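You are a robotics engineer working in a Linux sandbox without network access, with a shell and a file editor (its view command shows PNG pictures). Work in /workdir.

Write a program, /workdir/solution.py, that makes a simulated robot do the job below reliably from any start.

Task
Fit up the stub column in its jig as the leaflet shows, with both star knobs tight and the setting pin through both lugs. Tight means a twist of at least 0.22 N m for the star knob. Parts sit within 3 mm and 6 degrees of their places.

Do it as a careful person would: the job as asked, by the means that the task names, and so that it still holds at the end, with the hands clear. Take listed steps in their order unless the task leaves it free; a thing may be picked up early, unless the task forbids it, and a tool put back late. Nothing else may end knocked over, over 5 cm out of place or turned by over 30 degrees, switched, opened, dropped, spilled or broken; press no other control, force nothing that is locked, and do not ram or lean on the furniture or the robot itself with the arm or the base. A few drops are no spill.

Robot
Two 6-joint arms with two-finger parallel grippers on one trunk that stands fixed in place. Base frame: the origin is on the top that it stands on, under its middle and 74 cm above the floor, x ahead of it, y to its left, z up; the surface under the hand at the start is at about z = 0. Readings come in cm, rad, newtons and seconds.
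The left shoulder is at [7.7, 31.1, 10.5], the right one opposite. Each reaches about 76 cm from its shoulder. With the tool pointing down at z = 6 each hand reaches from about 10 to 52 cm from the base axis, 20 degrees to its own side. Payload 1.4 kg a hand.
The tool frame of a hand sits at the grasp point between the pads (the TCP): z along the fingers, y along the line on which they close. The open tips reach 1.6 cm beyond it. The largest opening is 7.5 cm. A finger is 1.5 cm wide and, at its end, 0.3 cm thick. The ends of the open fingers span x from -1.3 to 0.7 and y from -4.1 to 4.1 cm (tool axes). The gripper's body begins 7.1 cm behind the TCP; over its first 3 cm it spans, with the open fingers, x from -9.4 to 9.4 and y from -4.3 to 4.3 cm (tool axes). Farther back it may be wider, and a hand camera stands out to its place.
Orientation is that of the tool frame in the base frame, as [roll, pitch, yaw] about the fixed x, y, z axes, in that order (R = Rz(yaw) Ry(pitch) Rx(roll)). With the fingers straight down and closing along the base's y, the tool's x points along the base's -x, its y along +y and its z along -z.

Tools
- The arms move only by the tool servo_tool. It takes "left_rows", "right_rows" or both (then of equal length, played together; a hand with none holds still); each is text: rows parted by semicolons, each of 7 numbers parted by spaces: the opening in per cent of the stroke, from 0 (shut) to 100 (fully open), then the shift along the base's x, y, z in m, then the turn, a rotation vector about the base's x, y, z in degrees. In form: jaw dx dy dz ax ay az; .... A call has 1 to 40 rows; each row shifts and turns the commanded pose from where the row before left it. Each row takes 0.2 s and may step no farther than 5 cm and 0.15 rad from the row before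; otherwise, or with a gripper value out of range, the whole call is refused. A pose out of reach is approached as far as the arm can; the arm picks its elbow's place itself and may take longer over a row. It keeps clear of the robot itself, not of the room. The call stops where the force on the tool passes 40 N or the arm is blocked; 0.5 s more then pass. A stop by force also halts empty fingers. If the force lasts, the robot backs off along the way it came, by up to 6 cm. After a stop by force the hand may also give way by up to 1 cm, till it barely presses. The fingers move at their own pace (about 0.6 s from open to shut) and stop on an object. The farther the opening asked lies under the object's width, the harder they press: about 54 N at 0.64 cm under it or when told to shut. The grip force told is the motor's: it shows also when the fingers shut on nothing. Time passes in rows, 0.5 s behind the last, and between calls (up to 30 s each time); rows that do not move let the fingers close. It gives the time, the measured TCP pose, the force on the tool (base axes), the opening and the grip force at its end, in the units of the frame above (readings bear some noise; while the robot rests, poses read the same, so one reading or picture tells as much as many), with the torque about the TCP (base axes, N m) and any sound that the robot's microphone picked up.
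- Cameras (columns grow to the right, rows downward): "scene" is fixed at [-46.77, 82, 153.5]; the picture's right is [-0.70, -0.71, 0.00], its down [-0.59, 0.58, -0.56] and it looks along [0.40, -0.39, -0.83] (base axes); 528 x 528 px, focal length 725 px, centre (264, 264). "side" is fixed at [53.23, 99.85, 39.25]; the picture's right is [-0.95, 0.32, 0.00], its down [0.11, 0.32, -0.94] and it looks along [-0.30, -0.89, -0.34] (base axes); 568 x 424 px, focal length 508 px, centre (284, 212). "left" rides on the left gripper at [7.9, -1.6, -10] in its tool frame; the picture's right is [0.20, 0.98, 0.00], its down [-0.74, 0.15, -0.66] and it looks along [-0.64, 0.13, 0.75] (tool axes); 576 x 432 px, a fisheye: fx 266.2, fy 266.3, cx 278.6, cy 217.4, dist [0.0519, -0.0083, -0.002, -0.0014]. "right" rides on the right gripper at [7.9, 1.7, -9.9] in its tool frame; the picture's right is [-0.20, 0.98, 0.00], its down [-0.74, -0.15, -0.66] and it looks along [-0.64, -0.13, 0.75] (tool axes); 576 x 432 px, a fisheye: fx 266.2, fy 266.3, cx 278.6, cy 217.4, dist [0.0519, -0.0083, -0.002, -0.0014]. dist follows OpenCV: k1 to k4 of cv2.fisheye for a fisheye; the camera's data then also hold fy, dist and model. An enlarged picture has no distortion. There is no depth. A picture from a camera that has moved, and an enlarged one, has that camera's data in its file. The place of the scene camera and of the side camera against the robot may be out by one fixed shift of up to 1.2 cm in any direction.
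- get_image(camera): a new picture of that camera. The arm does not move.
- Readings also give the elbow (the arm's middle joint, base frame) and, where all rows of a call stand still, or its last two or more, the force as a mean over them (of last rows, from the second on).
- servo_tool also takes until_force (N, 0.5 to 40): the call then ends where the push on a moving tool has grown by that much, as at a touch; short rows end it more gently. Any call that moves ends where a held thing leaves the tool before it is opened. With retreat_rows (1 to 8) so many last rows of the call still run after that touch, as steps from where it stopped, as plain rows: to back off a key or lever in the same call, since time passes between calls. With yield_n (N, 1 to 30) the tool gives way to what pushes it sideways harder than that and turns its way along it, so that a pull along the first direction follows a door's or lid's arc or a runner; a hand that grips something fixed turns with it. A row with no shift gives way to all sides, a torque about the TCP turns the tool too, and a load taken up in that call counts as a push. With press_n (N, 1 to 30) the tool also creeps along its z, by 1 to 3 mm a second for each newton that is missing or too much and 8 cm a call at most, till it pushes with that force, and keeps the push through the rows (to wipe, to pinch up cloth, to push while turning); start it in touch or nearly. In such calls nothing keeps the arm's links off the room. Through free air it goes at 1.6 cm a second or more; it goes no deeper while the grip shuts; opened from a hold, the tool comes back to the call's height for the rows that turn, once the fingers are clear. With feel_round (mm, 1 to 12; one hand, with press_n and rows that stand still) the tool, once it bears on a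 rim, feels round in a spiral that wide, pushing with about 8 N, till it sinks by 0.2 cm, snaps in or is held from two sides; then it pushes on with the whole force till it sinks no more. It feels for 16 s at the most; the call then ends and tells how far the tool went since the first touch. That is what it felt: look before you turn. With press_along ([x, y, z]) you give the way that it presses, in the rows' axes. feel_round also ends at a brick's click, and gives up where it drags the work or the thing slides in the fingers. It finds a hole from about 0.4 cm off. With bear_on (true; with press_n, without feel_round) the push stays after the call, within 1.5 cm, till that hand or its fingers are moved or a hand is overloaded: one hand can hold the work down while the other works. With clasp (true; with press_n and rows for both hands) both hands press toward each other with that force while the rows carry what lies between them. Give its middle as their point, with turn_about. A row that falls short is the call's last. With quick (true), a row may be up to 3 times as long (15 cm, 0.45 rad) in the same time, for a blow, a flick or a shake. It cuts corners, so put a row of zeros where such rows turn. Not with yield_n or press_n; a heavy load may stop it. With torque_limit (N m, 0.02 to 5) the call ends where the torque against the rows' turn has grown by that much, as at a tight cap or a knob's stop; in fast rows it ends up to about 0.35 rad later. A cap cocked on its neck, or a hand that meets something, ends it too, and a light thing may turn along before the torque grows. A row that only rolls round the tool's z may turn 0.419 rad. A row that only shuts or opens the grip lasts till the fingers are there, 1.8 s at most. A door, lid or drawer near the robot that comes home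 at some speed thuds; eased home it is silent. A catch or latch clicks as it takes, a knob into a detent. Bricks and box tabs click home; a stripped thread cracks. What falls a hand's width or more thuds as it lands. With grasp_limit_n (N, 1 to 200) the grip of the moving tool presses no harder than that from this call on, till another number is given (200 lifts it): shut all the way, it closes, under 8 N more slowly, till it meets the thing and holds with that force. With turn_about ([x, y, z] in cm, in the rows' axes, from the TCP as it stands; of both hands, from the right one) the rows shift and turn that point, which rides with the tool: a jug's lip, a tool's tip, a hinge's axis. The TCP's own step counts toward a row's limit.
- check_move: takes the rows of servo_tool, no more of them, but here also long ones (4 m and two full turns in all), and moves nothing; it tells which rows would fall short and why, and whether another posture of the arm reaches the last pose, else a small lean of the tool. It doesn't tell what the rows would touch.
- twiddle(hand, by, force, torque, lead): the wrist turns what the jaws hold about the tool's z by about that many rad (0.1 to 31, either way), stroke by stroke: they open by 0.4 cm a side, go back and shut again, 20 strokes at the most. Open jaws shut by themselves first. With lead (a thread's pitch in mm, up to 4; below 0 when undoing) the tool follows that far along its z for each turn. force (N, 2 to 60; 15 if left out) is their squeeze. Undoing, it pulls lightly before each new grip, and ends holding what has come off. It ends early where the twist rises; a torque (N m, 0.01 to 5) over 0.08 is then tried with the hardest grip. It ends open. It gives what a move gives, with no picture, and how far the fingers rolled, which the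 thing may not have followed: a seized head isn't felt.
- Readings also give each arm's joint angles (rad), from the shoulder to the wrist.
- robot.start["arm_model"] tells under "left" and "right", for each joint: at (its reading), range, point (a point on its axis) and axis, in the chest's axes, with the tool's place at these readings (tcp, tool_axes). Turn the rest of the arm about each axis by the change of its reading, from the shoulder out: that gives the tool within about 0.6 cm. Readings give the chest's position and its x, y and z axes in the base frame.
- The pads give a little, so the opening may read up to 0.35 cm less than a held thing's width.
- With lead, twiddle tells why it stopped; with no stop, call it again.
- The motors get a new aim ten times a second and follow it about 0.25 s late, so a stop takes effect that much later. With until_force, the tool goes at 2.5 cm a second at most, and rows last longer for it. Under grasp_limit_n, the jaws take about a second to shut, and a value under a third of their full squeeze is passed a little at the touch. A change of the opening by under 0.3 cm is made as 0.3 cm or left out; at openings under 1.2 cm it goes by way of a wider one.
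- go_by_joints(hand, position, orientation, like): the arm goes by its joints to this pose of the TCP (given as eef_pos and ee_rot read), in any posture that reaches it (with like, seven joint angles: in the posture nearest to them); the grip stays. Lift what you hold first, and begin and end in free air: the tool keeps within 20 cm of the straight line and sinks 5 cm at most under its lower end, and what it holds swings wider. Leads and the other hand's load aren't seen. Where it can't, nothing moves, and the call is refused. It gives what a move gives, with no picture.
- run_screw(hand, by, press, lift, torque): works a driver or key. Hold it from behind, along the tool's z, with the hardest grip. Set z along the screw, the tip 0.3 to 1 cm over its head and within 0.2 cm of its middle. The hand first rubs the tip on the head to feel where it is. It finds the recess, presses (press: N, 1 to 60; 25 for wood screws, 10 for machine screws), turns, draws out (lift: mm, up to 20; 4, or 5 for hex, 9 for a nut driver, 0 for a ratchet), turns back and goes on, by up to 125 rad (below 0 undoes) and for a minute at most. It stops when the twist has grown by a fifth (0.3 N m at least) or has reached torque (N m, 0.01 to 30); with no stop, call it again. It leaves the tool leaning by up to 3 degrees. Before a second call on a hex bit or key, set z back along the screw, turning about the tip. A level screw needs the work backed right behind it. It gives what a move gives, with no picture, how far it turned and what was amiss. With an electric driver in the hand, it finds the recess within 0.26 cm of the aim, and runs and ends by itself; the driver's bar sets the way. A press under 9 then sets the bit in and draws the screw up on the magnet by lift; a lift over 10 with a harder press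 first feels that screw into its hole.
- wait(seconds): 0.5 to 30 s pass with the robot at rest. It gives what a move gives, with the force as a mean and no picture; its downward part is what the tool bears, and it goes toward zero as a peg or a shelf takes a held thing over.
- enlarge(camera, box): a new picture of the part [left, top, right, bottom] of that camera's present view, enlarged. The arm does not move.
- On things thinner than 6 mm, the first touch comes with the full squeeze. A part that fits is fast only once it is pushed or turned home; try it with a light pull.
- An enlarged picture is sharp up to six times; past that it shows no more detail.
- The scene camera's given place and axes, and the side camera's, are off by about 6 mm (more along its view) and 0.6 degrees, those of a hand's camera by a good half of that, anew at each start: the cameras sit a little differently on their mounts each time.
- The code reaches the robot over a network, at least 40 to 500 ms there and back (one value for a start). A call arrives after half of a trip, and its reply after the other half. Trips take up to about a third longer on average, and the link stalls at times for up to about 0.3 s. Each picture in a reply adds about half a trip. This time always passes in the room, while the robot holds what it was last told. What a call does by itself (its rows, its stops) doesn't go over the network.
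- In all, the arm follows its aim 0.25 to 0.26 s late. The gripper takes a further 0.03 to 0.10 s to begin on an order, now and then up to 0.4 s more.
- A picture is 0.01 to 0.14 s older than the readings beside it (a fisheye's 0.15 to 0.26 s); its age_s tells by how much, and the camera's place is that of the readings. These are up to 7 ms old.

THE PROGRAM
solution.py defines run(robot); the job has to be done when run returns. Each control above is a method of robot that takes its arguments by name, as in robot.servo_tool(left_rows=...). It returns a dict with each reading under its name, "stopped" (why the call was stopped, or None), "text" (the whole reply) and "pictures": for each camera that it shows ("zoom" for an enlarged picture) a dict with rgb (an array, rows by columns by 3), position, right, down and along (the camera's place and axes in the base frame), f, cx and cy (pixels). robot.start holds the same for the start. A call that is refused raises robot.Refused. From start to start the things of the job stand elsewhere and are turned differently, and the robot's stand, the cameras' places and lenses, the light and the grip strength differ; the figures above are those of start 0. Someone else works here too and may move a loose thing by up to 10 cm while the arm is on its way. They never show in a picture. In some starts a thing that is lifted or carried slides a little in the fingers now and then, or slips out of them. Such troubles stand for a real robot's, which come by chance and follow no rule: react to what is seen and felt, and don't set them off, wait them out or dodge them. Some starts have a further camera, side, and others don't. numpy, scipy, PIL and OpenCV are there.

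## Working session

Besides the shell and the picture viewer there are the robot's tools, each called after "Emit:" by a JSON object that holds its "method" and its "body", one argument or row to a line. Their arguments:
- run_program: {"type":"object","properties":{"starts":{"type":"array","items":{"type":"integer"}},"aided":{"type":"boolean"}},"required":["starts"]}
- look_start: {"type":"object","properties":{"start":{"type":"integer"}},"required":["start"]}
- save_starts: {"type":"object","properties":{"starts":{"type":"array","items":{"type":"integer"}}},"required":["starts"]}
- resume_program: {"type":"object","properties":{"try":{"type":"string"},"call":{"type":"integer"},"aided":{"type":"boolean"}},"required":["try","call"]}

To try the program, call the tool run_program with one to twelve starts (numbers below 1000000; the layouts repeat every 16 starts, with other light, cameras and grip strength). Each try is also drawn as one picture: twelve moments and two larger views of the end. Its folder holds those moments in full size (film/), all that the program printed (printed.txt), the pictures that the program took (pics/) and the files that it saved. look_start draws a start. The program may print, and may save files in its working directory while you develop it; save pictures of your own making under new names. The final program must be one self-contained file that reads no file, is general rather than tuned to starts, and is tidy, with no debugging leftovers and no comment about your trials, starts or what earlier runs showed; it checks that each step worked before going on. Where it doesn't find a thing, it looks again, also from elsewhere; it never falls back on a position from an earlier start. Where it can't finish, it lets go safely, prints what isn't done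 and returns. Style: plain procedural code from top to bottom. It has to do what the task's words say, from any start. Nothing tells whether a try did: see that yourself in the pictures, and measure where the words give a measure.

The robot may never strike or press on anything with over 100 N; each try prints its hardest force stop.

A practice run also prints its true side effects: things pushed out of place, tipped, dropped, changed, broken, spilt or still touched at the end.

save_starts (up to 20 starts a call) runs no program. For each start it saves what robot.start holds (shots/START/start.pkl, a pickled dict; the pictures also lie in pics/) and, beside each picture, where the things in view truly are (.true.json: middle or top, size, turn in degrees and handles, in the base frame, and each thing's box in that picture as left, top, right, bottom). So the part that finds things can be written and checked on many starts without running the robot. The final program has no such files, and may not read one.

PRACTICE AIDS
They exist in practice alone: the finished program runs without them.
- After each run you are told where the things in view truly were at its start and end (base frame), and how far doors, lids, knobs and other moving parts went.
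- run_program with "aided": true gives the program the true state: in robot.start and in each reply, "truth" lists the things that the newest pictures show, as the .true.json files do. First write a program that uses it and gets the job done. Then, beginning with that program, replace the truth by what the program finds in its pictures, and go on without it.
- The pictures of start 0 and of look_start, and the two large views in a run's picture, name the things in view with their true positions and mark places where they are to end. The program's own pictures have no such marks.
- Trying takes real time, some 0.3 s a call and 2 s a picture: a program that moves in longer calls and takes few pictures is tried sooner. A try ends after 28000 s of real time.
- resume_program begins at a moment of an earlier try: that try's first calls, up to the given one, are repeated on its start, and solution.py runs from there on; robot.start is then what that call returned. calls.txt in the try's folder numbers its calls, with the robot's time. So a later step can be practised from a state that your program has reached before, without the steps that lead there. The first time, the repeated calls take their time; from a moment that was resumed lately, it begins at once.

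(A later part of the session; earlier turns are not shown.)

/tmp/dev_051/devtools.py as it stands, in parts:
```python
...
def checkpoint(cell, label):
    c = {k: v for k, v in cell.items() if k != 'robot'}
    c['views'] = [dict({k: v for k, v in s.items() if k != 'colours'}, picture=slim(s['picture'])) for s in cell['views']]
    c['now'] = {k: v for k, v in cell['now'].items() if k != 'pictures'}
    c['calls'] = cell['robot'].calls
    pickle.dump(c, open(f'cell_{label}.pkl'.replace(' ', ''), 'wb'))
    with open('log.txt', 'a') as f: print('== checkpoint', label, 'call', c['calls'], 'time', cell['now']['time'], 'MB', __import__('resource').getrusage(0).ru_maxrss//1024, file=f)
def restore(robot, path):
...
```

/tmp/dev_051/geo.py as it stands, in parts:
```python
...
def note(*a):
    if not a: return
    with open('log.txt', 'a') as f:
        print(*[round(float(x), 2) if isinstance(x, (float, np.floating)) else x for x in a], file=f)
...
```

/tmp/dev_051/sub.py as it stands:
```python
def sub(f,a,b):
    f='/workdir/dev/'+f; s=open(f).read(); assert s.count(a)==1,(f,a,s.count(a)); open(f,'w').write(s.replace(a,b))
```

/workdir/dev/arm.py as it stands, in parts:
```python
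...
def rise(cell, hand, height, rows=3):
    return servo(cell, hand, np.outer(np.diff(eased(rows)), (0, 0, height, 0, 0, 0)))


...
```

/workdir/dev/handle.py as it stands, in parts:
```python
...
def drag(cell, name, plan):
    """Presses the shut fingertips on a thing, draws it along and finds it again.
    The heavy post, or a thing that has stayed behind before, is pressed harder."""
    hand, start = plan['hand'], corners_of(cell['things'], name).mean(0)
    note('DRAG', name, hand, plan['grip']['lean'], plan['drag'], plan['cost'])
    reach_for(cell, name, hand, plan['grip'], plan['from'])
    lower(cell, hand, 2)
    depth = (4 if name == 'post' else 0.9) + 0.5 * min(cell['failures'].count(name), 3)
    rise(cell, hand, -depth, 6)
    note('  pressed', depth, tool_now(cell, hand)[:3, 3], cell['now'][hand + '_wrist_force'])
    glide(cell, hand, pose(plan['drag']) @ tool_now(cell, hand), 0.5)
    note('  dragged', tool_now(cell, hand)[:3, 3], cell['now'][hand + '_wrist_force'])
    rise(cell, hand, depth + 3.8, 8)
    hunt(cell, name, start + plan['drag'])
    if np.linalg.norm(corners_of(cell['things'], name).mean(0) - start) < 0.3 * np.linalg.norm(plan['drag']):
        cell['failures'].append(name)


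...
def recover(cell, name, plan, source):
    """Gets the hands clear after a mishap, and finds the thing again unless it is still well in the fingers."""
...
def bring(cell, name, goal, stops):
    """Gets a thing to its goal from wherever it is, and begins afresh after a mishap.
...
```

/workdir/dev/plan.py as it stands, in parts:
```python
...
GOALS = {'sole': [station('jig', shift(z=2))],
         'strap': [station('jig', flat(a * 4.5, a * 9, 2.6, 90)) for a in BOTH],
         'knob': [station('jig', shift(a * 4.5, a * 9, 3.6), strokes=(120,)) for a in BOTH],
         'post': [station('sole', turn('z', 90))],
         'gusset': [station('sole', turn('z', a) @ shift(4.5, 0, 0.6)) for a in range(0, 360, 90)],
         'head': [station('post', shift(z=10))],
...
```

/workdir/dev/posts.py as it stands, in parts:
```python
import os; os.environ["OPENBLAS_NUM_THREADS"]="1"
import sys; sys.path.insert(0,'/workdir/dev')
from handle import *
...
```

View /workdir/runs/055_start461/film.png

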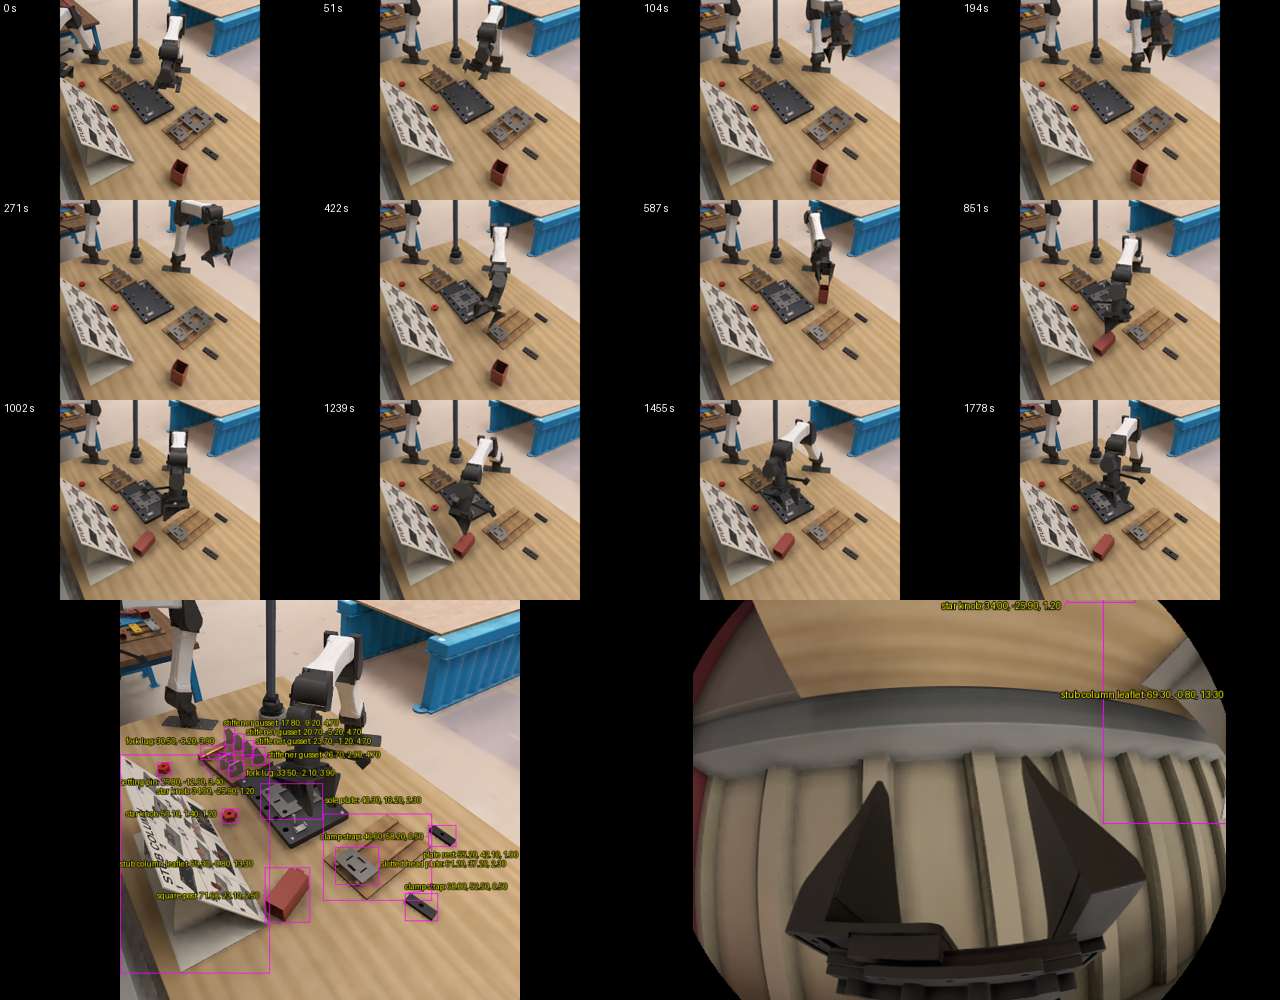

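```bash
cd /workdir; grep -A400 "^DROP" runs/055_start461/log.txt | grep "^DRAG\|pressed\|dragged\|  stand\|RECOGNISE.* 1 \[" | cut -c1-100 | awk '/stand/{s=s" "$2; next} {if(s)print "   stand",s; s=""; print}' | head -44; echo; grep -B14 -A22 "^TROUBLE" runs/055_start459/log.txt | grep -v "slide\|   tab" | cut -c1-420 | head -40
```

```text
RECOGNISE 42 post 1 [69.41 23.17  2.53] [0.61, 0.61, 0.56, 0.59, 0.61, 0.61, 0.61, 0.61] 0.61 754.0 
DRAG post left 42 [-3.  0.  0.] 31.26
   stand  0.29 0.32 0.33
  pressed 4.0 [70.86 23.    6.26] [0.1, -0.1, 4.0]
  dragged [68.38 23.01  6.2 ] [3.1, -0.6, 4.5]
RECOGNISE 49 post 1 [69.7  23.17  2.39] [0.73, 0.73, 0.73, 0.67, 0.73, 0.73, 0.73, 0.67] 0.73 876.0 
DRAG post left 42 [-3.  0.  0.] 31.7
   stand  0.54 0.55 0.57
  pressed 4.5 [71.24 23.34  6.22] [-0.5, 0.6, 4.8]
  dragged [68.85 23.28  6.19] [3.2, 0.0, 4.5]
RECOGNISE 57 post 1 [70.02 23.01  2.55] [0.5, 0.5, 0.5, 0.49, 0.51, 0.51, 0.51, 0.47] 0.51 905.0 [[-
DRAG post left 42 [-5.2  3.   0. ] 31.87
   stand  0.36 0.37 0.34
  pressed 5.0 [71.6  22.83  6.22] [0.7, 0.1, 5.3]
  dragged [67.12 25.45  6.07] [2.9, -1.0, 4.3]
RECOGNISE 64 post 1 [70.01 23.19  2.5 ] [0.62, 0.62, 0.6, 0.6, 0.62, 0.62, 0.6, 0.58] 0.62 910.0 [[-
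DRAG post left 42 [-5.2  3.   0. ] 31.88
   stand  0.41 0.48 0.49
  pressed 5.5 [71.94 23.08  6.14] [0.1, -0.9, 4.6]
  dragged [67.6  25.63  6.02] [2.3, -1.3, 5.5]
RECOGNISE 71 post 1 [70.31 23.14  2.6 ] [0.68, 0.67, 0.68, 0.65, 0.63, 0.63, 0.63, 0.68] 0.68 664.0 
DRAG post left 42 [-5.2  3.   0. ] 31.94
   stand  0.21 0.45 0.45 0.49
  pressed 5.5 [72.43 22.9   6.12] [0.9, -0.2, 5.4]
  dragged [68.03 25.46  5.99] [2.7, -1.5, 6.0]
RECOGNISE 78 post 1 [70.51 23.3   2.53] [0.61, 0.61, 0.61, 0.61, 0.61, 0.58, 0.57, 0.61] 0.61 791.0 
DRAG post left 42 [-10.   0.   0.] 20.62
   stand  0.47 0.48 0.5
  pressed 5.5 [72.27 22.58  6.15] [-0.5, 0.5, 4.9]
  dragged [60.38 22.84  1.45] [-1.9, -0.5, 0.8]
RECOGNISE 85 post 1 [70.66 23.24  2.5 ] [0.55, 0.55, 0.55, 0.53, 0.55, 0.55, 0.55, 0.53] 0.55 917.0 
DRAG post left 42 [-5.2  3.   0. ] 32.2
   stand  0.54 0.57 0.65
  pressed 5.5 [72.51 22.6   6.14] [-0.4, 0.7, 5.7]
  dragged [68.2  25.17  6.  ] [3.3, -0.4, 5.2]
RECOGNISE 92 post 1 [70.55 23.25  2.94] [0.56, 0.54, 0.55, 0.55, 0.57, 0.57, 0.57, 0.57] 0.57 876.0 
DRAG post left 42 [-10.   0.   0.] 21.4
   stand  0.41 0.37 0.39
  pressed 5.5 [72.49 22.93  6.12] [0.5, 0.4, 4.2]
  dragged [60.92 23.31  1.3 ] [3.0, -0.2, 0.0]
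RECOGNISE 99 post 1 [71.2  23.31  2.41] [0.59, 0.59, 0.59, 0.57, 0.59, 0.59, 0.57, 0.57] 0.59 910.0 

AGAIN post post 0.62 0.58 112.43 93.12
post tabs [ 2.13 -2.08 -2.04 -1.05]
look 31 post post=0.62/521 hand [0. 0. 0. 0. 0. 0.]
   moved post [ 0.   -0.    0.    0.03 -0.04 -0.07]
STOP left stopped in row 13 (left hand): the arm was blocked; the commanded pose is now the measured one [-0.1, -0.1, -1.8] [53.16, 47.54, 28.96]
TROUBLE the left arm was stopped on its way stopped in row 13 (left hand): the arm was blocked; the commanded pose is now the measured one .38, 35.28]
left joints allow a turn about the tool's z of: [2.094, -1.92]
chest position: [-0.0, -0.01, 10.52]
chest axes: [[1.0, 0.0, -0.0001], [0.0, 1.0, -0.0001], [0.0001, 0.0001, 1.0]]
stops so far: 1
stopped in row 13 (left hand): the arm was blocked; the commanded pose is now the measured one
== checkpoint trouble 0 call 224 time 426.2 MB 434
post tabs [ 1.49 -1.46 -1.94 -0.73]
```

```bash
cd /workdir; grep -n "def choose_drag" -A48 dev/plan.py; grep -A400 "^DROP" runs/055_start451/log.txt | grep "^DRAG\|pressed\|dragged\|RECOGNISE.* 1 \[" | cut -c1-100
```

```text
260:def choose_drag(cell, name):
261-    """How the shut fingertips best press their lowest corner on a low thing's middle, where a strap or a knob has a hole,
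262-    and draw it to where it is easily taken."""
263-    kind, thing = kind_of(name), cell['things'][name]
264-    points, blocks = skin(kind, thing['at']), obstacles(cell, without=[name])
265-    if thing['parent'] or kind == 'sole' or np.ptp(points[:, 2]) > 7:
266-        return {}
267-    top = np.r_[apply(thing['at'], middle_of(kind))[:2], points[:, 2].max() + 0.5]
268-
269-    def press(heading, lean, roll):
270-        tips = apply(aimed((0, 0, 0), heading, lean) @ turn('z', roll), list(itertools.product((0.37, -0.75), (-0.3, 0.3), [0])))
271-        return grip(kind, top - tips[tips[:, 2] < tips[:, 2].min() + 0.05].mean(0), heading, lean, 0, 0, 9 / abs(lean), thing['at'], roll)
272-
273-    presses = holds_of(itertools.starmap(press, itertools.product(range(0, 360, 20), (-38, -22, 22, 42), (0, -45, 45, -68, 68))))
274-    here, plans = ways_at(cell, name, thing, presses, [np.eye(4)]), []
275-    presses = {k: presses[k] for k in sorted(here, key=lambda k: here[k]['cost'])[:12]}
276-    inland = GROUND[cv2.erode(cell['bench'], np.ones((30, 30))) > 0]
277-    for far, angle in itertools.product((3, 6, 10, 14), range(0, 360, 30)):
278-        step = apply(turn('z', angle), (far, 0, 0))
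279-        path = points[::3] + np.linspace((0, 0, 0.15), step + (0, 0, 0.15), 2 * far)[:, None]
280-        if np.abs(inland - (top + step)[:2]).max(1).min() < 1 and all(gaps_to(frame, half, path).min() > 0 for frame, half in blocks):
281-            halfway, end = (station(None, pose(part * step) @ thing['at']) for part in (0.5, 1))
282-            takes = sorted(way['cost'] for way in ways_at(cell, name, end, holds_of(GRIPS[kind] + RESCUES.get(kind, []))).values())
283-            on_the_way = ways_at(cell, name, halfway, presses, [np.eye(4)])
284-            cost, k = cheapest(here, ways_at(cell, name, end, {k: presses[k] for k in on_the_way}, [np.eye(4)]))
285-            if k is not None:
286-                cost += far / 4 + np.minimum(takes + [40] * 3, 40)[:3].mean()
287-                plans.append({'cost': cost, 'hand': presses[k][0], 'grip': presses[k][1], 'from': here[k], 'drag': step})
288-    return min(plans, key=lambda plan: plan['cost'], default={})
289-
290-
291-def next_move(cell, name, goal, stops, stuck):
292-    """The plan for a thing's next move. The arms' margins from their own limits are lessened only where there is none."""
293-    for daring in (0, 0.7, 1.4):
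294-        for hand in SIDE:
295-            cell[hand]['daring'] = daring
296-        if ways_at(cell, name, goal, holds_of(GRIPS[kind_of(name)])):
297-            plan = choose(cell, name, goal, stops) or choose_rescue(cell, name)
298-            if cell['things'][name]['parent'] not in SIDE and (stuck or plan.get('cost', np.inf) > 25):
299-                plan = choose_drag(cell, name) or choose_fetch(cell, name) or plan
300-            if plan:
301-                return plan
302-    raise Trouble(f'no hand can take the {name} from where it is to its place')
303-
304-
305-def choose_meeting(cell, name, goal):
306-    """Where two hands best pass a held thing on: the giver's joint angles, and the taker's grip and way."""
307-    kind, (giver, held) = kind_of(name), present_hold(cell, name)
308-    taker, rng = other(giver), np.random.default_rng(len(cell['failures']))
RECOGNISE 32 post 1 [40.13 79.3   2.78] [0.7, 0.7, 0.7, 0.67, 0.7, 0.7, 0.68, 0.66] 0.7 835.0 [[-0.8
DRAG post left 42 [ -7.   -12.12   0.  ] 7.07
  pressed 4.0 [41.41 80.55  6.21] [-1.2, -0.3, 4.3]
  dragged [32.98 66.4   1.36] [0.4, 1.3, -0.6]
RECOGNISE 39 post 1 [39.44 78.23  2.46] [0.74, 0.74, 0.74, 0.71, 0.73, 0.73, 0.73, 0.71] 0.74 656.0 
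DRAG post left 42 [ -7.   -12.12   0.  ] 6.6
  pressed 4.5 [41.02 79.72  6.04] [1.1, 1.4, 5.6]
  dragged [34.87 68.7   6.01] [1.5, 2.0, 6.2]
RECOGNISE 46 post 1 [35.4  71.86  2.36] [0.81, 0.81, 0.81, 0.81, 0.64, 0.81, 0.79, 0.79] 0.81 593.0 
DRAG post left 42 [-3.  -5.2  0. ] 4.72
  pressed 4.5 [36.73 73.35  6.25] [-1.0, -2.4, 7.3]
  dragged [34.21 69.03  6.13] [1.7, 1.5, 5.8]
RECOGNISE 54 post 1 [35.86 71.82  2.81] [0.76, 0.76, 0.74, 0.74, 0.76, 0.76, 0.76, 0.74] 0.76 677.0 
DRAG post left 42 [-3.  -5.2  0. ] 4.84
  pressed 5.0 [37.05 73.78  5.88] [-0.7, -0.1, 5.9]
  dragged [34.58 69.65  5.91] [2.0, 3.1, 4.6]
RECOGNISE 62 post 1 [31.21 65.43  2.84] [0.71, 0.72, 0.71, 0.71, 0.72, 0.72, 0.68, 0.68] 0.72 752.0 
```

```bash
cd /workdir/dev; python - <<'E'
from sub import sub
sub('handle.py',"""    depth = (4 if name == 'post' else 0.9) + 0.5 * min(cell['failures'].count(name), 3)
    rise(cell, hand, -depth, 6)
""","""    depth = (2 if name == 'post' else 0.9) + 0.5 * min(cell['failures'].count(name), 3)
    rise(cell, hand, -depth, 6)
    while name == 'post' and depth < 9 and cell['now'][hand + '_wrist_force'][2] < 10:
        rise(cell, hand, -1, 5)
        depth += 1
""")
sub('handle.py',"rise(cell, hand, depth + 3.8, 8)","rise(cell, hand, depth + 3.8, 12)")
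E
grep "checkpoint" ../runs/055_start461/log.txt; cat > two.py <<'E'
import os; os.environ["OPENBLAS_NUM_THREADS"]="1"
import sys; sys.path.insert(0,'/workdir/dev')
from handle import *
from devtools import *
import traceback
def run(robot):
    cell=restore(robot,'/workdir/runs/055_start461/cell_trouble0.pkl')
    try:
        plan,name,source=cell['plan']; recover(cell,name,plan,source)
        bring(cell,'post',GOALS['post'][0],[])
    except Exception as e:
        note(traceback.format_exc()); checkpoint(cell,'fail'); print('FAIL',repr(e))
E
cp two.py ../solution.py
```

```text
== checkpoint carried sole call 164 time 371.6 MB 430
== checkpoint sole call 217 time 485.9 MB 430
== checkpoint trouble 0 call 329 time 700.8 MB 430
== checkpoint fail call 834 time 1776.2 MB 430
```

Emit:
{"method": "resume_program", "body": {
  "try": "055_start461",
  "call": 329
}}

```text
start 461: the program ran to its end; ended at 2678 s after 1004 calls; force stops 0; side effects: none; picture: runs/056_start461/film.png
truly, at the start (base frame, cm): sole plate middle [51.1, 45.4, 2.3], turned -129.0 degrees; slotted head plate middle [61.2, 37.2, 2.3], turned -129.0 degrees; square post middle [82.3, 39.7, 5.3], turned 68.0 degrees; stiffener gusset middle [26.7, 2.9, 4.7], turned 144.0 degrees; stiffener gusset middle [23.7, -1.2, 4.7], turned 144.0 degrees; stiffener gusset middle [20.7, -5.2, 4.7], turned 144.0 degrees; stiffener gusset middle [17.8, -9.2, 4.7], turned 144.0 degrees; fork lug middle [33.5, -2.1, 3.9], turned 144.0 degrees; fork lug middle [30.5, -6.2, 3.9], turned 144.0 degrees; setting pin middle [25.8, -12.6, 3.4], turned -126.0 degrees; clamp strap middle [68.8, 52.5, 0.5], turned 57.0 degrees; clamp strap middle [46.6, 58.2, 0.5], turned 51.0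 degrees; star knob middle [34.0, -25.9, 1.2], turned 91.0 degrees; star knob middle [50.1, 1.4, 1.2], turned 117.0 degrees; plate rest middle [55.2, 42.1, 1.0], turned -129.0 degrees; gusset holder middle [25.6, -5.7, 1.6], turned -126.0 degrees
truly, at the end (base frame, cm): sole plate middle [40.3, 16.2, 2.3], turned 135.0 degrees; slotted head plate middle [61.2, 37.2, 2.3], turned -129.0 degrees; square post middle [69.7, 22.9, 2.5], turned 157.0 degrees; stiffener gusset middle [26.7, 2.9, 4.7], turned 144.0 degrees; stiffener gusset middle [23.7, -1.2, 4.7], turned 144.0 degrees; stiffener gusset middle [20.7, -5.2, 4.7], turned 144.0 degrees; stiffener gusset middle [17.8, -9.2, 4.7], turned 144.0 degrees; fork lug middle [33.5, -2.1, 3.9], turned 144.0 degrees; fork lug middle [30.5, -6.2, 3.9], turned 144.0 degrees; setting pin middle [25.8, -12.6, 3.4], turned -126.0 degrees; clamp strap middle [68.8, 52.5, 0.5], turned 57.0 degrees; clamp strap middle [46.6, 58.2, 0.5], turned 51.0 degrees; star knob middle [34.0, -25.9, 1.2], turned 91.0 degrees; star knob middle [50.1, 1.4, 1.2], turned 117.0 degrees; plate rest middle [55.2, 42.1, 1.0], turned -129.0 degrees; stub column leaflet middle [69.3, -0.8, 13.3], turned -138.0 degrees
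FAIL Trouble('the post could not be brought to its place')
```

```bash
cd /workdir; grep "^DRAG\|pressed\|dragged\|TROUBLE\|STOP" runs/056_start461/log.txt | cut -c1-100 | head -24; grep -n "look" runs/056_start461/log.txt | sed -n 4,9p | cut -c1-60; dev/S 056_start461:6 w6 14 w14 2>&1 | tail -1
```

```text
DRAG post left 42 [-3.  0.  0.] 31.31
STOP left stopped in row 6 (left hand): the arm was blocked (hand on something outside); the command
  pressed 9.0 [73.27 22.84  6.79] [1.4, 1.2, -0.5]
  dragged [70.29 22.95  6.28] [2.4, -0.1, 0.7]
DRAG post left 42 [-3.  0.  0.] 31.31
STOP left stopped in row 6 (left hand): the arm was blocked (hand on something outside); the command
  pressed 9.5 [73.21 22.9   6.83] [1.1, 0.9, -0.1]
  dragged [70.17 23.02  6.23] [3.2, 0.2, 0.5]
DRAG post left 42 [-3.  0.  0.] 31.61
STOP left stopped in row 6 (left hand): the arm was blocked (hand on something outside); the command
  pressed 9.0 [72.84 22.79  6.29] [-0.7, 0.4, 1.9]
  dragged [70.36 22.83  6.23] [2.4, -0.1, 0.9]
DRAG post left 42 [-3.  0.  0.] 31.64
STOP left stopped in row 6 (left hand): the arm was blocked (hand on something outside); the command
  pressed 9.5 [72.97 22.98  6.32] [-1.0, -0.4, 1.2]
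  dragged [70.46 23.    6.25] [3.1, -0.9, 1.9]
DRAG post left 42 [-3.  0.  0.] 31.71
  pressed 9.5 [73.01 22.75  5.83] [-8.1, 1.3, 9.4]
STOP left stopped in row 10 (left hand): the arm was blocked (hand on something outside); the comman
  dragged [71.58 22.85  6.72] [0.2, -1.1, 0.3]
DRAG post left 42 [-5.2  3.   0. ] 31.85
STOP left stopped in row 6 (left hand): the arm was blocked (hand on something outside); the command
  pressed 9.5 [73.23 22.86  6.28] [1.2, 1.1, 1.3]
  dragged [68.49 25.63  6.16] [3.4, -0.5, 0.7]
31:look 6 post post=0.65/672 hand [ 0.06 -0.03 -0.    0.23  
40:look 7 post post=0.69/553 hand [-0.07  0.02  0.   -0.05 -
48:look 8 post post=0.70/548 hand [ 0.06 -0.07 -0.   -0.03 -
58:look 9 post post=0.70/551 hand [-0.03  0.03 -0.    0.02  
66:look 10 post post=0.70/553 hand [ 0.03 -0.02 -0.    0.02 
81:look 13 post post=0.62/183 hand [-0.05  0.03  0.02 -0.13 
```

View /tmp/a.png

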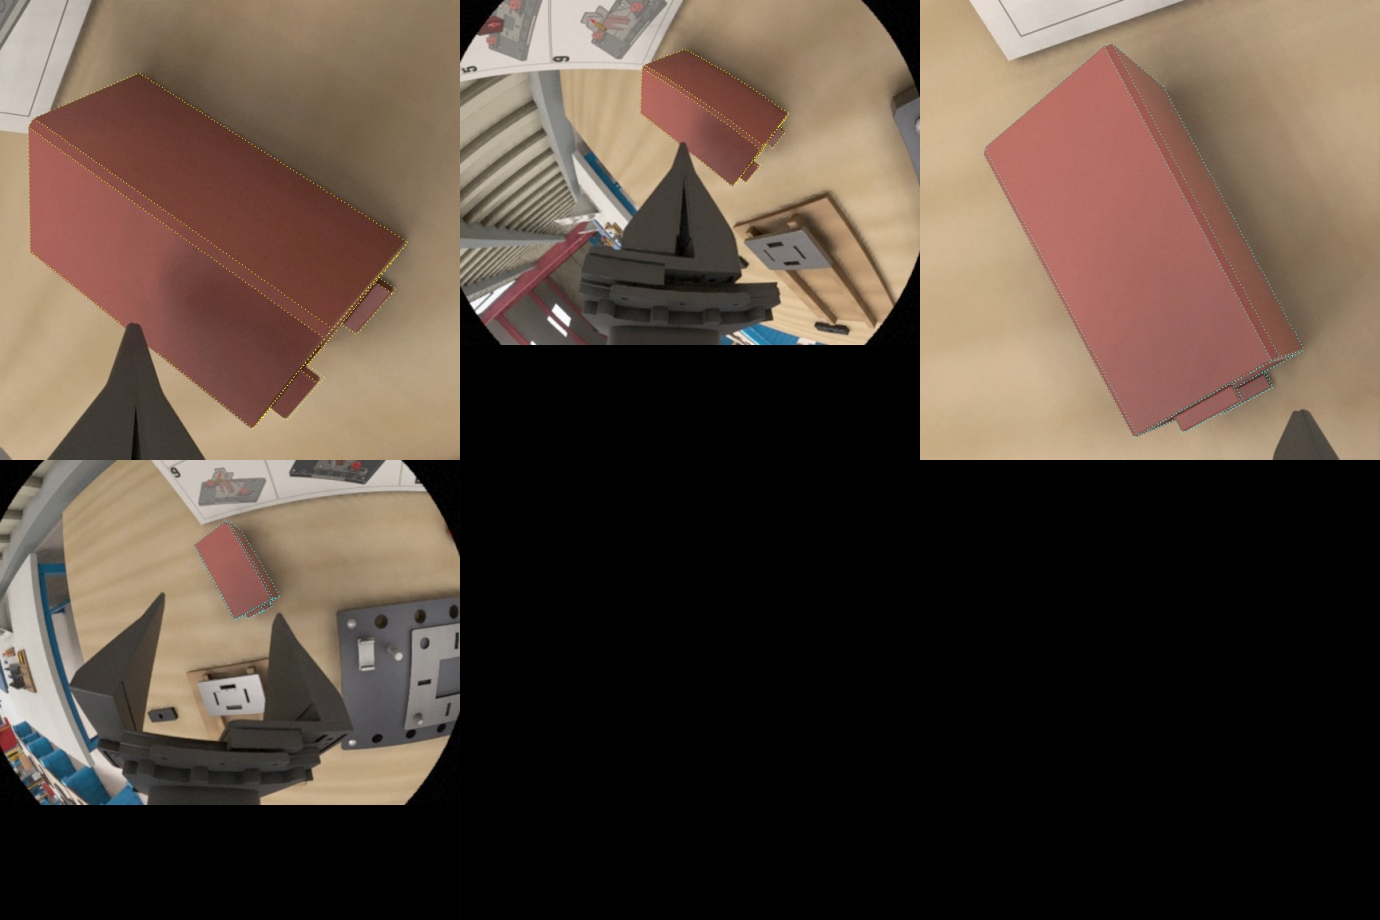

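```bash
cd /workdir/dev; python - <<'E'
from sub import sub
sub('handle.py',"while name == 'post' and depth < 9 and","while name == 'post' and depth < 5 and")
sub('handle.py',"rise(cell, hand, depth + 3.8, 12)","rise(cell, hand, depth + 3.8, 8)")
E
cd ..; python dev/build.py; diff dev/final_051.py final.py
```

```text
[] 2645 lines; longest 181
532a533,535
> TUBE = prism(oblong(0, 0, 5, 5, 0.2), 0, 10, [oblong(0, 0, 4.4, 4.4, 0.1)])
> 
> 
534,535c537
<     tube = prism(oblong(0, 0, 5, 5, 0.2), 0, 10, [oblong(0, 0, 4.4, 4.4, 0.1)])
<     return joined([tube] + [prism(oblong(a * 2.35, 0, 0.3, 2), 10, 10.6) for a in BOTH])
---
>     return joined([TUBE] + [prism(oblong(a * 2.35, 0, 0.3, 2), 10, 10.6) for a in BOTH])
735a738,743
> def elbow_bend(arm, tool):
>     """The elbow's reading at a tool pose; below zero beyond the arm's length."""
>     q = joints_for(arm, tool)
>     return -1.0 if q is None else q[2] - arm['offsets'][2]
> 
> 
1374a1383
>     marks = {k: 2.5 * cell['failures'].count((name, hand, g['lean'])) for k, (hand, g) in holds.items()}
1376c1385
<         way['cost'] += 2.5 * cell['failures'].count((name, holds[k][0], holds[k][1]['lean']))
---
>         way['cost'] += marks[k]
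1384c1393,1394
<                 second, _ = cheapest(ways_at(cell, name, stop, {k: holds[k] for k in there if k >= 0}), there)
---
>                 onward = ways_at(cell, name, stop, {k: holds[k] for k in there if k >= 0})
>                 second = min((way['cost'] + marks[k] + there[k]['cost'] for k, way in onward.items()), default=np.inf)
1509a1520
> TABS = np.array(list(itertools.product((-2.42, -2.28, 2.28, 2.42), np.linspace(-0.85, 0.85, 7), (10.3, 10.5))))
1540c1551,1575
< def turn_tabs(things, scene, picture):
---
> def tab_evidence(scene, picture):
>     """How well the edges of the post's tabs show, and how much of the tabs should stand out red beside the tube and does not.
>     What lies on the tube's own edges tells nothing."""
>     bare = dict(scene, post=dict(scene['post'], mesh=TUBE))
>     rim, seen = outline(bare, picture, 'camera', 3), outline(scene, picture, 'camera', 3)
> 
>     def gaps(pixels):
>         return np.linalg.norm(pixels[:, None] - rim['pixels'], axis=2)
> 
>     tabs = (seen['owner'] == 'post') & (seen['own'][:, 2] > 10.1)
>     tabs[tabs] = ((gaps(seen['pixels'][tabs]) > 5) | (np.abs(seen['normals'][tabs] @ rim['normals'].T) < 0.9)).all(1)
>     offsets, strengths = edges_near(picture, seen['pixels'][tabs], seen['normals'][tabs], 3) if tabs.any() else np.zeros((2, 1, 1))
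>     points = apply(inverse(placed(scene, 'camera')) @ placed(scene, 'post'), TABS)
>     pixels = project(picture, points)
>     free = in_picture(picture, pixels) & (gaps(pixels) > 4).all(1)
>     for name in [name for name in bare if bare[name]['mesh'] is not None]:
>         back = inverse(placed(scene, name)) @ placed(scene, 'camera')
>         free &= ~hidden(apply(back, points * (3 if name == 'post' else 1)), bare[name]['mesh'], back[:3, 3])
>     red, green, _ = np.log(cv2.GaussianBlur(picture['rgb'].astype(np.float32), (0, 0), 1) + 6).transpose(2, 0, 1)
>     columns, rows = pixels[free].astype(int).T
>     missing = (red - green)[rows, columns] < np.percentile(red - green, 92) - 0.27
>     return (strengths * np.exp(-0.25 * offsets ** 2)).max(1).sum() / (len(offsets) + 8), missing.sum() / (free.sum() + 20)
> 
> 
> def turn_tabs(post, scene, picture):
1544,1548c1579,1582
<         seen = outline(dict(scene, post=dict(scene['post'], at=M, root=None)), picture, 'camera', 3)
<         rows = (seen['owner'] == 'post') & (seen['own'][:, 2] > 10.1) & (M[2, 2] > -0.7)
<         offsets, strengths = edges_near(picture, seen['pixels'][rows], seen['normals'][rows], 3) if rows.any() else np.zeros((2, 1, 1))
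<         scores.append((strengths * np.exp(-0.25 * offsets ** 2)).max(1).sum() / (len(offsets) + 8))
<     scores = 0.7 * things['post'].get('tabs', 0) + np.array(scores)
---
>         on_its_tabs = M[2, 2] < -0.7 and post['parent'] not in SIDE
>         shown, missing = (0, 1) if on_its_tabs else tab_evidence(dict(scene, post=dict(scene['post'], at=M, root=None)), picture)
>         scores.append(shown - missing)
>     scores = 0.7 * post.get('tabs', 0) + np.array(scores)
1550,1551c1584,1587
<     scene['post'].update(at=local(scene['post']) @ turns[best], u=np.zeros(6))
<     things['post'].update(at=things['post']['at'] @ turns[best], tabs=scores[np.arange(4) ^ best])
---
>     post['tabs'] = scores[np.arange(4) ^ best]
>     if best:
>         scene['post'].update(at=local(scene['post']) @ turns[best], u=np.zeros(6))
>         post.update(at=post['at'] @ turns[best], home=None if post.get('home') is None else post['home'] @ turns[best])
1637,1638d1672
<     if points is not None and focus == anchor == 'post':
<         turn_tabs(things, scene, views[1][0])
1646a1681,1682
>     if points is not None and focus == 'post' and share(scene['post']) > 0.38:
>         turn_tabs(things['post'], scene, views[1][0])
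1669c1705
<     hand, corners = things[name]['parent'], corners_of(things, name)
---
>     hand, corners, before = things[name]['parent'], corners_of(things, name), things[name]['at']
1672a1709,1710
>     if np.linalg.norm(step_between(before, things[name]['at'])[3:]) > 1:
>         raise Trouble(f'the {name} lies otherwise than it seemed')
1994a2033,2034
>     if np.linalg.norm(off[3:]) > 1:
>         raise Trouble(f'the {name} lies otherwise than it seemed')
2114c2154,2155
<     inside the hole and drawn into the hole's corner, and the thing is righted as it sinks."""
---
>     inside the hole and drawn into the hole's corner, and the thing is righted as it sinks.
>     An arm that is nearly straight takes the tilt that stretches it less."""
2119c2160,2162
<         a, b = 1 if kind == 'gusset' else (-1) ** (attempt // 2), (-1) ** attempt
---
>         a, b = (-1) ** (attempt // 2), (-1) ** attempt
>         bends = [elbow_bend(cell[hand], holding_at(cell, name, plan, tilted((0, 0, meets + 0.5, -roll * b, pitch * c), level))) for c in (a, -a)]
>         a = 1 if kind == 'gusset' else -a if bends[0] < min(bends[1], 0.75) else a
2155,2156c2198,2200
<     """Presses the shut fingertips on a thing, draws it along and finds it again."""
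<     hand = plan['hand']
---
>     """Presses the shut fingertips on a thing, draws it along and finds it again.
>     The heavy post, or a thing that has stayed behind before, is pressed harder."""
>     hand, start = plan['hand'], corners_of(cell['things'], name).mean(0)
2159c2203,2207
<     rise(cell, hand, -0.7)
---
>     depth = (2 if name == 'post' else 0.9) + 0.5 * min(cell['failures'].count(name), 3)
>     rise(cell, hand, -depth, 6)
>     while name == 'post' and depth < 5 and cell['now'][hand + '_wrist_force'][2] < 10:
>         rise(cell, hand, -1, 5)
>         depth += 1
2161,2162c2209,2212
<     rise(cell, hand, 4.5, 6)
<     hunt(cell, name, corners_of(cell['things'], name).mean(0) + plan['drag'])
---
>     rise(cell, hand, depth + 3.8, 8)
>     hunt(cell, name, start + plan['drag'])
>     if np.linalg.norm(corners_of(cell['things'], name).mean(0) - start) < 0.3 * np.linalg.norm(plan['drag']):
>         cell['failures'].append(name)
```

```bash
cd /workdir; for s in 459 450 451 454 456 457 460; do echo -n "$s: "; python - <<E
import re,numpy as np
L=open('runs/055_start$s/log.txt').read().split('\n'); out=[]; first=None
for l in L:
    if l.startswith('   tab') and first is None: first=[float(v) for v in l.split()[1:]]
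    if l.startswith('post tabs'):
        v=np.array([float(x) for x in re.findall(r'-?\d+\.?\d*',l)]); b=np.argmax(v+(.15,0,0,0))
        out.append(('TURN' if b else '')+(f'{first[0]-first[1]:.1f}' if first else '?')); first=None
    if l.startswith('DROP'): out.append('|')
print(' '.join(out))
E
done; cp final.py solution.py; cp final.py dev/final_057.py; rm -rf /tmp/dev_057; cp -r dev /tmp/dev_057; md5sum solution.py
```

```text
459: TURN0.0 0.5 0.7 0.6 0.7 0.7 0.7 0.7 0.7 0.7 0.0 0.6 0.0 0.7 0.7 0.7 0.7 0.7 0.6 0.7 0.6
450: TURN-0.3 0.5 0.4 0.3 0.3 0.3 0.3 | TURN-0.6 0.1 0.0 0.0 0.0 0.0 0.0 0.5 0.5 0.6 0.6 0.6 0.6 0.0 0.6 0.0 0.7 0.3 0.3 0.1 -0.0 0.2 -0.2 0.2
451: 0.4 0.3 0.4 0.5 0.1 0.1 0.1 0.0 0.0 0.1 | 0.6 0.5 0.5 0.6 0.6 0.5 0.5 0.5 0.7 0.5 0.6 0.6 0.3 0.2 0.5 0.6 0.4 0.5 0.3 0.7 0.7 0.6 0.6 0.6 0.7 0.0 0.5 0.0 0.7 0.7 0.7 0.7 0.6 0.6 0.5 0.6
454: TURN-0.2 0.3 0.4 0.3 0.1 0.1 0.1 | 0.2 0.2 0.3 0.5 0.5 0.3 0.4 0.3 0.5 0.4 0.3 0.0 0.0 0.0 0.0 0.0 0.0 0.5
456: 0.4 0.3 0.5 0.3 0.3 0.4 0.4 | TURN0.0 0.7 0.7 0.7 0.7 0.6 0.7 0.6 0.7 0.7 0.6 0.7 0.7 0.6 0.7
457: TURN-0.6 0.3 0.4 0.4 0.2 0.2 0.2 0.1 | TURN-0.6 0.0 0.0 0.4 0.4 0.0 0.0 0.0 0.1 0.6 0.6 0.6 0.7 0.7 0.6 0.5 0.6
460: 0.5 0.4 0.6 0.7 0.7 0.7 0.7 | 0.6 0.7 0.5 0.6 0.5 0.5 -0.2 0.4 0.5 0.4 0.4 0.4 0.4 0.4 0.3
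13c54e1f137fd88d3ddef3728811fdbc  solution.py
```

```bash
cd /workdir; grep "^   tab\|^post tabs\|^look.* post " runs/055_start450/log.txt | tail -30 | cut -c1-70; echo; grep -B1 -A6 "^   tab [0-9.]* 0.[2-9]" runs/055_start460/log.txt | grep -A5 -B0 "tab 0.[1-9][0-9]* 0.[2-9]" | cut -c1-80 | head -20
```

```text
post tabs [ 1.31 -1.05 -1.96 -1.73]
look 50 post post=0.64/738 hand [ 0.    0.01 -0.08  1.34 -0.55  0.01]
   tab 0.3 0.0
   tab 0.04 0.58
post tabs [ 1.22 -1.28 -2.37 -2.21]
look 51 post post=0.61/743 hand [-0.01  0.01 -0.04  0.05  0.09 -0.02]
   tab 0.43 0.34
   tab 0.13 0.58
post tabs [ 0.94 -1.35 -2.66 -2.55]
look 52 post post=0.52/789 hand [ 0.02  0.03  0.   -0.08 -0.1   0.01]
   tab 0.35 0.36
   tab 0.15 0.58
post tabs [ 0.65 -1.38 -2.86 -2.78]
look 53 post post=0.52/786 hand [-0.    0.    0.01 -0.08 -0.02 -0.  ]
   tab 0.53 0.28
   tab 0.14 0.58
   tab 0.0 0.0
   tab 0.15 0.51
post tabs [ 0.7  -1.41 -2.   -2.32]
look 54 post post=0.48/730 hand [0. 0. 0. 0. 0. 0.]
   tab 0.27 0.44
   tab 0.11 0.58
   tab 0.0 0.0
   tab 0.06 0.51
post tabs [ 0.33 -1.46 -1.4  -2.08]
look 56 post post=0.62/724 hand [0. 0. 0. 0. 0. 0.]
   tab 0.22 0.0
   tab 0.18 0.58
post tabs [ 0.46 -1.42 -1.98 -2.45]
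look 59 post jigg=0.76/317 post=0.64/714 hand [ 0.04  0.12  0.02 -0.06

   tab 0.13 0.62
post tabs [ 1.92 -1.03 -2.94 -2.94]
look 27 post post=0.61/841 hand [ 0.01 -0.01 -0.01  0.02  0.04 -0.01]
   moved post [-0.02  0.05  0.    0.    0.    0.13]
  gripped [ 0.01  0.   -0.11 -0.18  0.09 -0.31]
   slide 0.25 0.63 177.66 176.84
--
   tab 0.16 0.62
   tab 0.19 0.51
   tab 0.0 0.0
post tabs [ 2.03 -1.19 -2.38 -2.06]
look 28 post post=0.63/780 hand [0. 0. 0. 0. 0. 0.]
   moved post [ 0.01  0.   -0.   -0.   -0.01  0.32]
DROP post 0.11 [42.23 41.18  8.94] t 412.7
--
   tab 0.1 0.58
   tab 0.08 0.39
post tabs [ 1.28 -0.33 -1.1  -0.47]
look 34 post post=0.64/758 hand [ 0.03  0.02  0.   -0.22  0.05 -0.03]
   moved post [ 0.   -0.09  0.    0.    0.    0.  ]
```

```bash
cd /workdir; grep -B4 "^look 3[0-9] post" runs/055_start460/log.txt | grep "tab\|^look" | cut -c1-50 | head -30; dev/S 055_start450:52 54 56 2>&1 | tail -1
```

```text
look 31 post post=0.68/125 hand [ 0.04  0.07  0.02
   tab 0.01 0.68
   tab 0.03 0.58
   tab 0.0 0.0
post tabs [ 0.64 -0.67 -0.55  0.  ]
look 32 post post=0.76/488 hand [ 0.02  0.09  0.02
   tab 0.0 0.0
   tab 0.09 0.58
   tab 0.06 0.29
post tabs [ 1.17 -0.47 -0.88 -0.22]
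look 33 post post=0.65/696 hand [ 0.   -0.03  0.02
   tab 0.0 0.0
   tab 0.1 0.58
   tab 0.08 0.39
post tabs [ 1.28 -0.33 -1.1  -0.47]
look 34 post post=0.64/758 hand [ 0.03  0.02  0.  
   tab 0.0 0.0
   tab 0.1 0.58
   tab 0.07 0.51
post tabs [ 1.48 -0.23 -1.26 -0.78]
look 35 post post=0.64/914 hand [ 0.03  0.11 -0.01
   tab 0.0 0.0
   tab 0.08 0.58
   tab 0.05 0.51
post tabs [ 1.58 -0.16 -1.38 -1.01]
look 36 post post=0.63/907 hand [-0.   -0.   -0.  
   tab 0.0 0.0
   tab 0.16 0.58
   tab 0.03 0.51
post tabs [ 1.64 -0.11 -1.39 -1.19]
```

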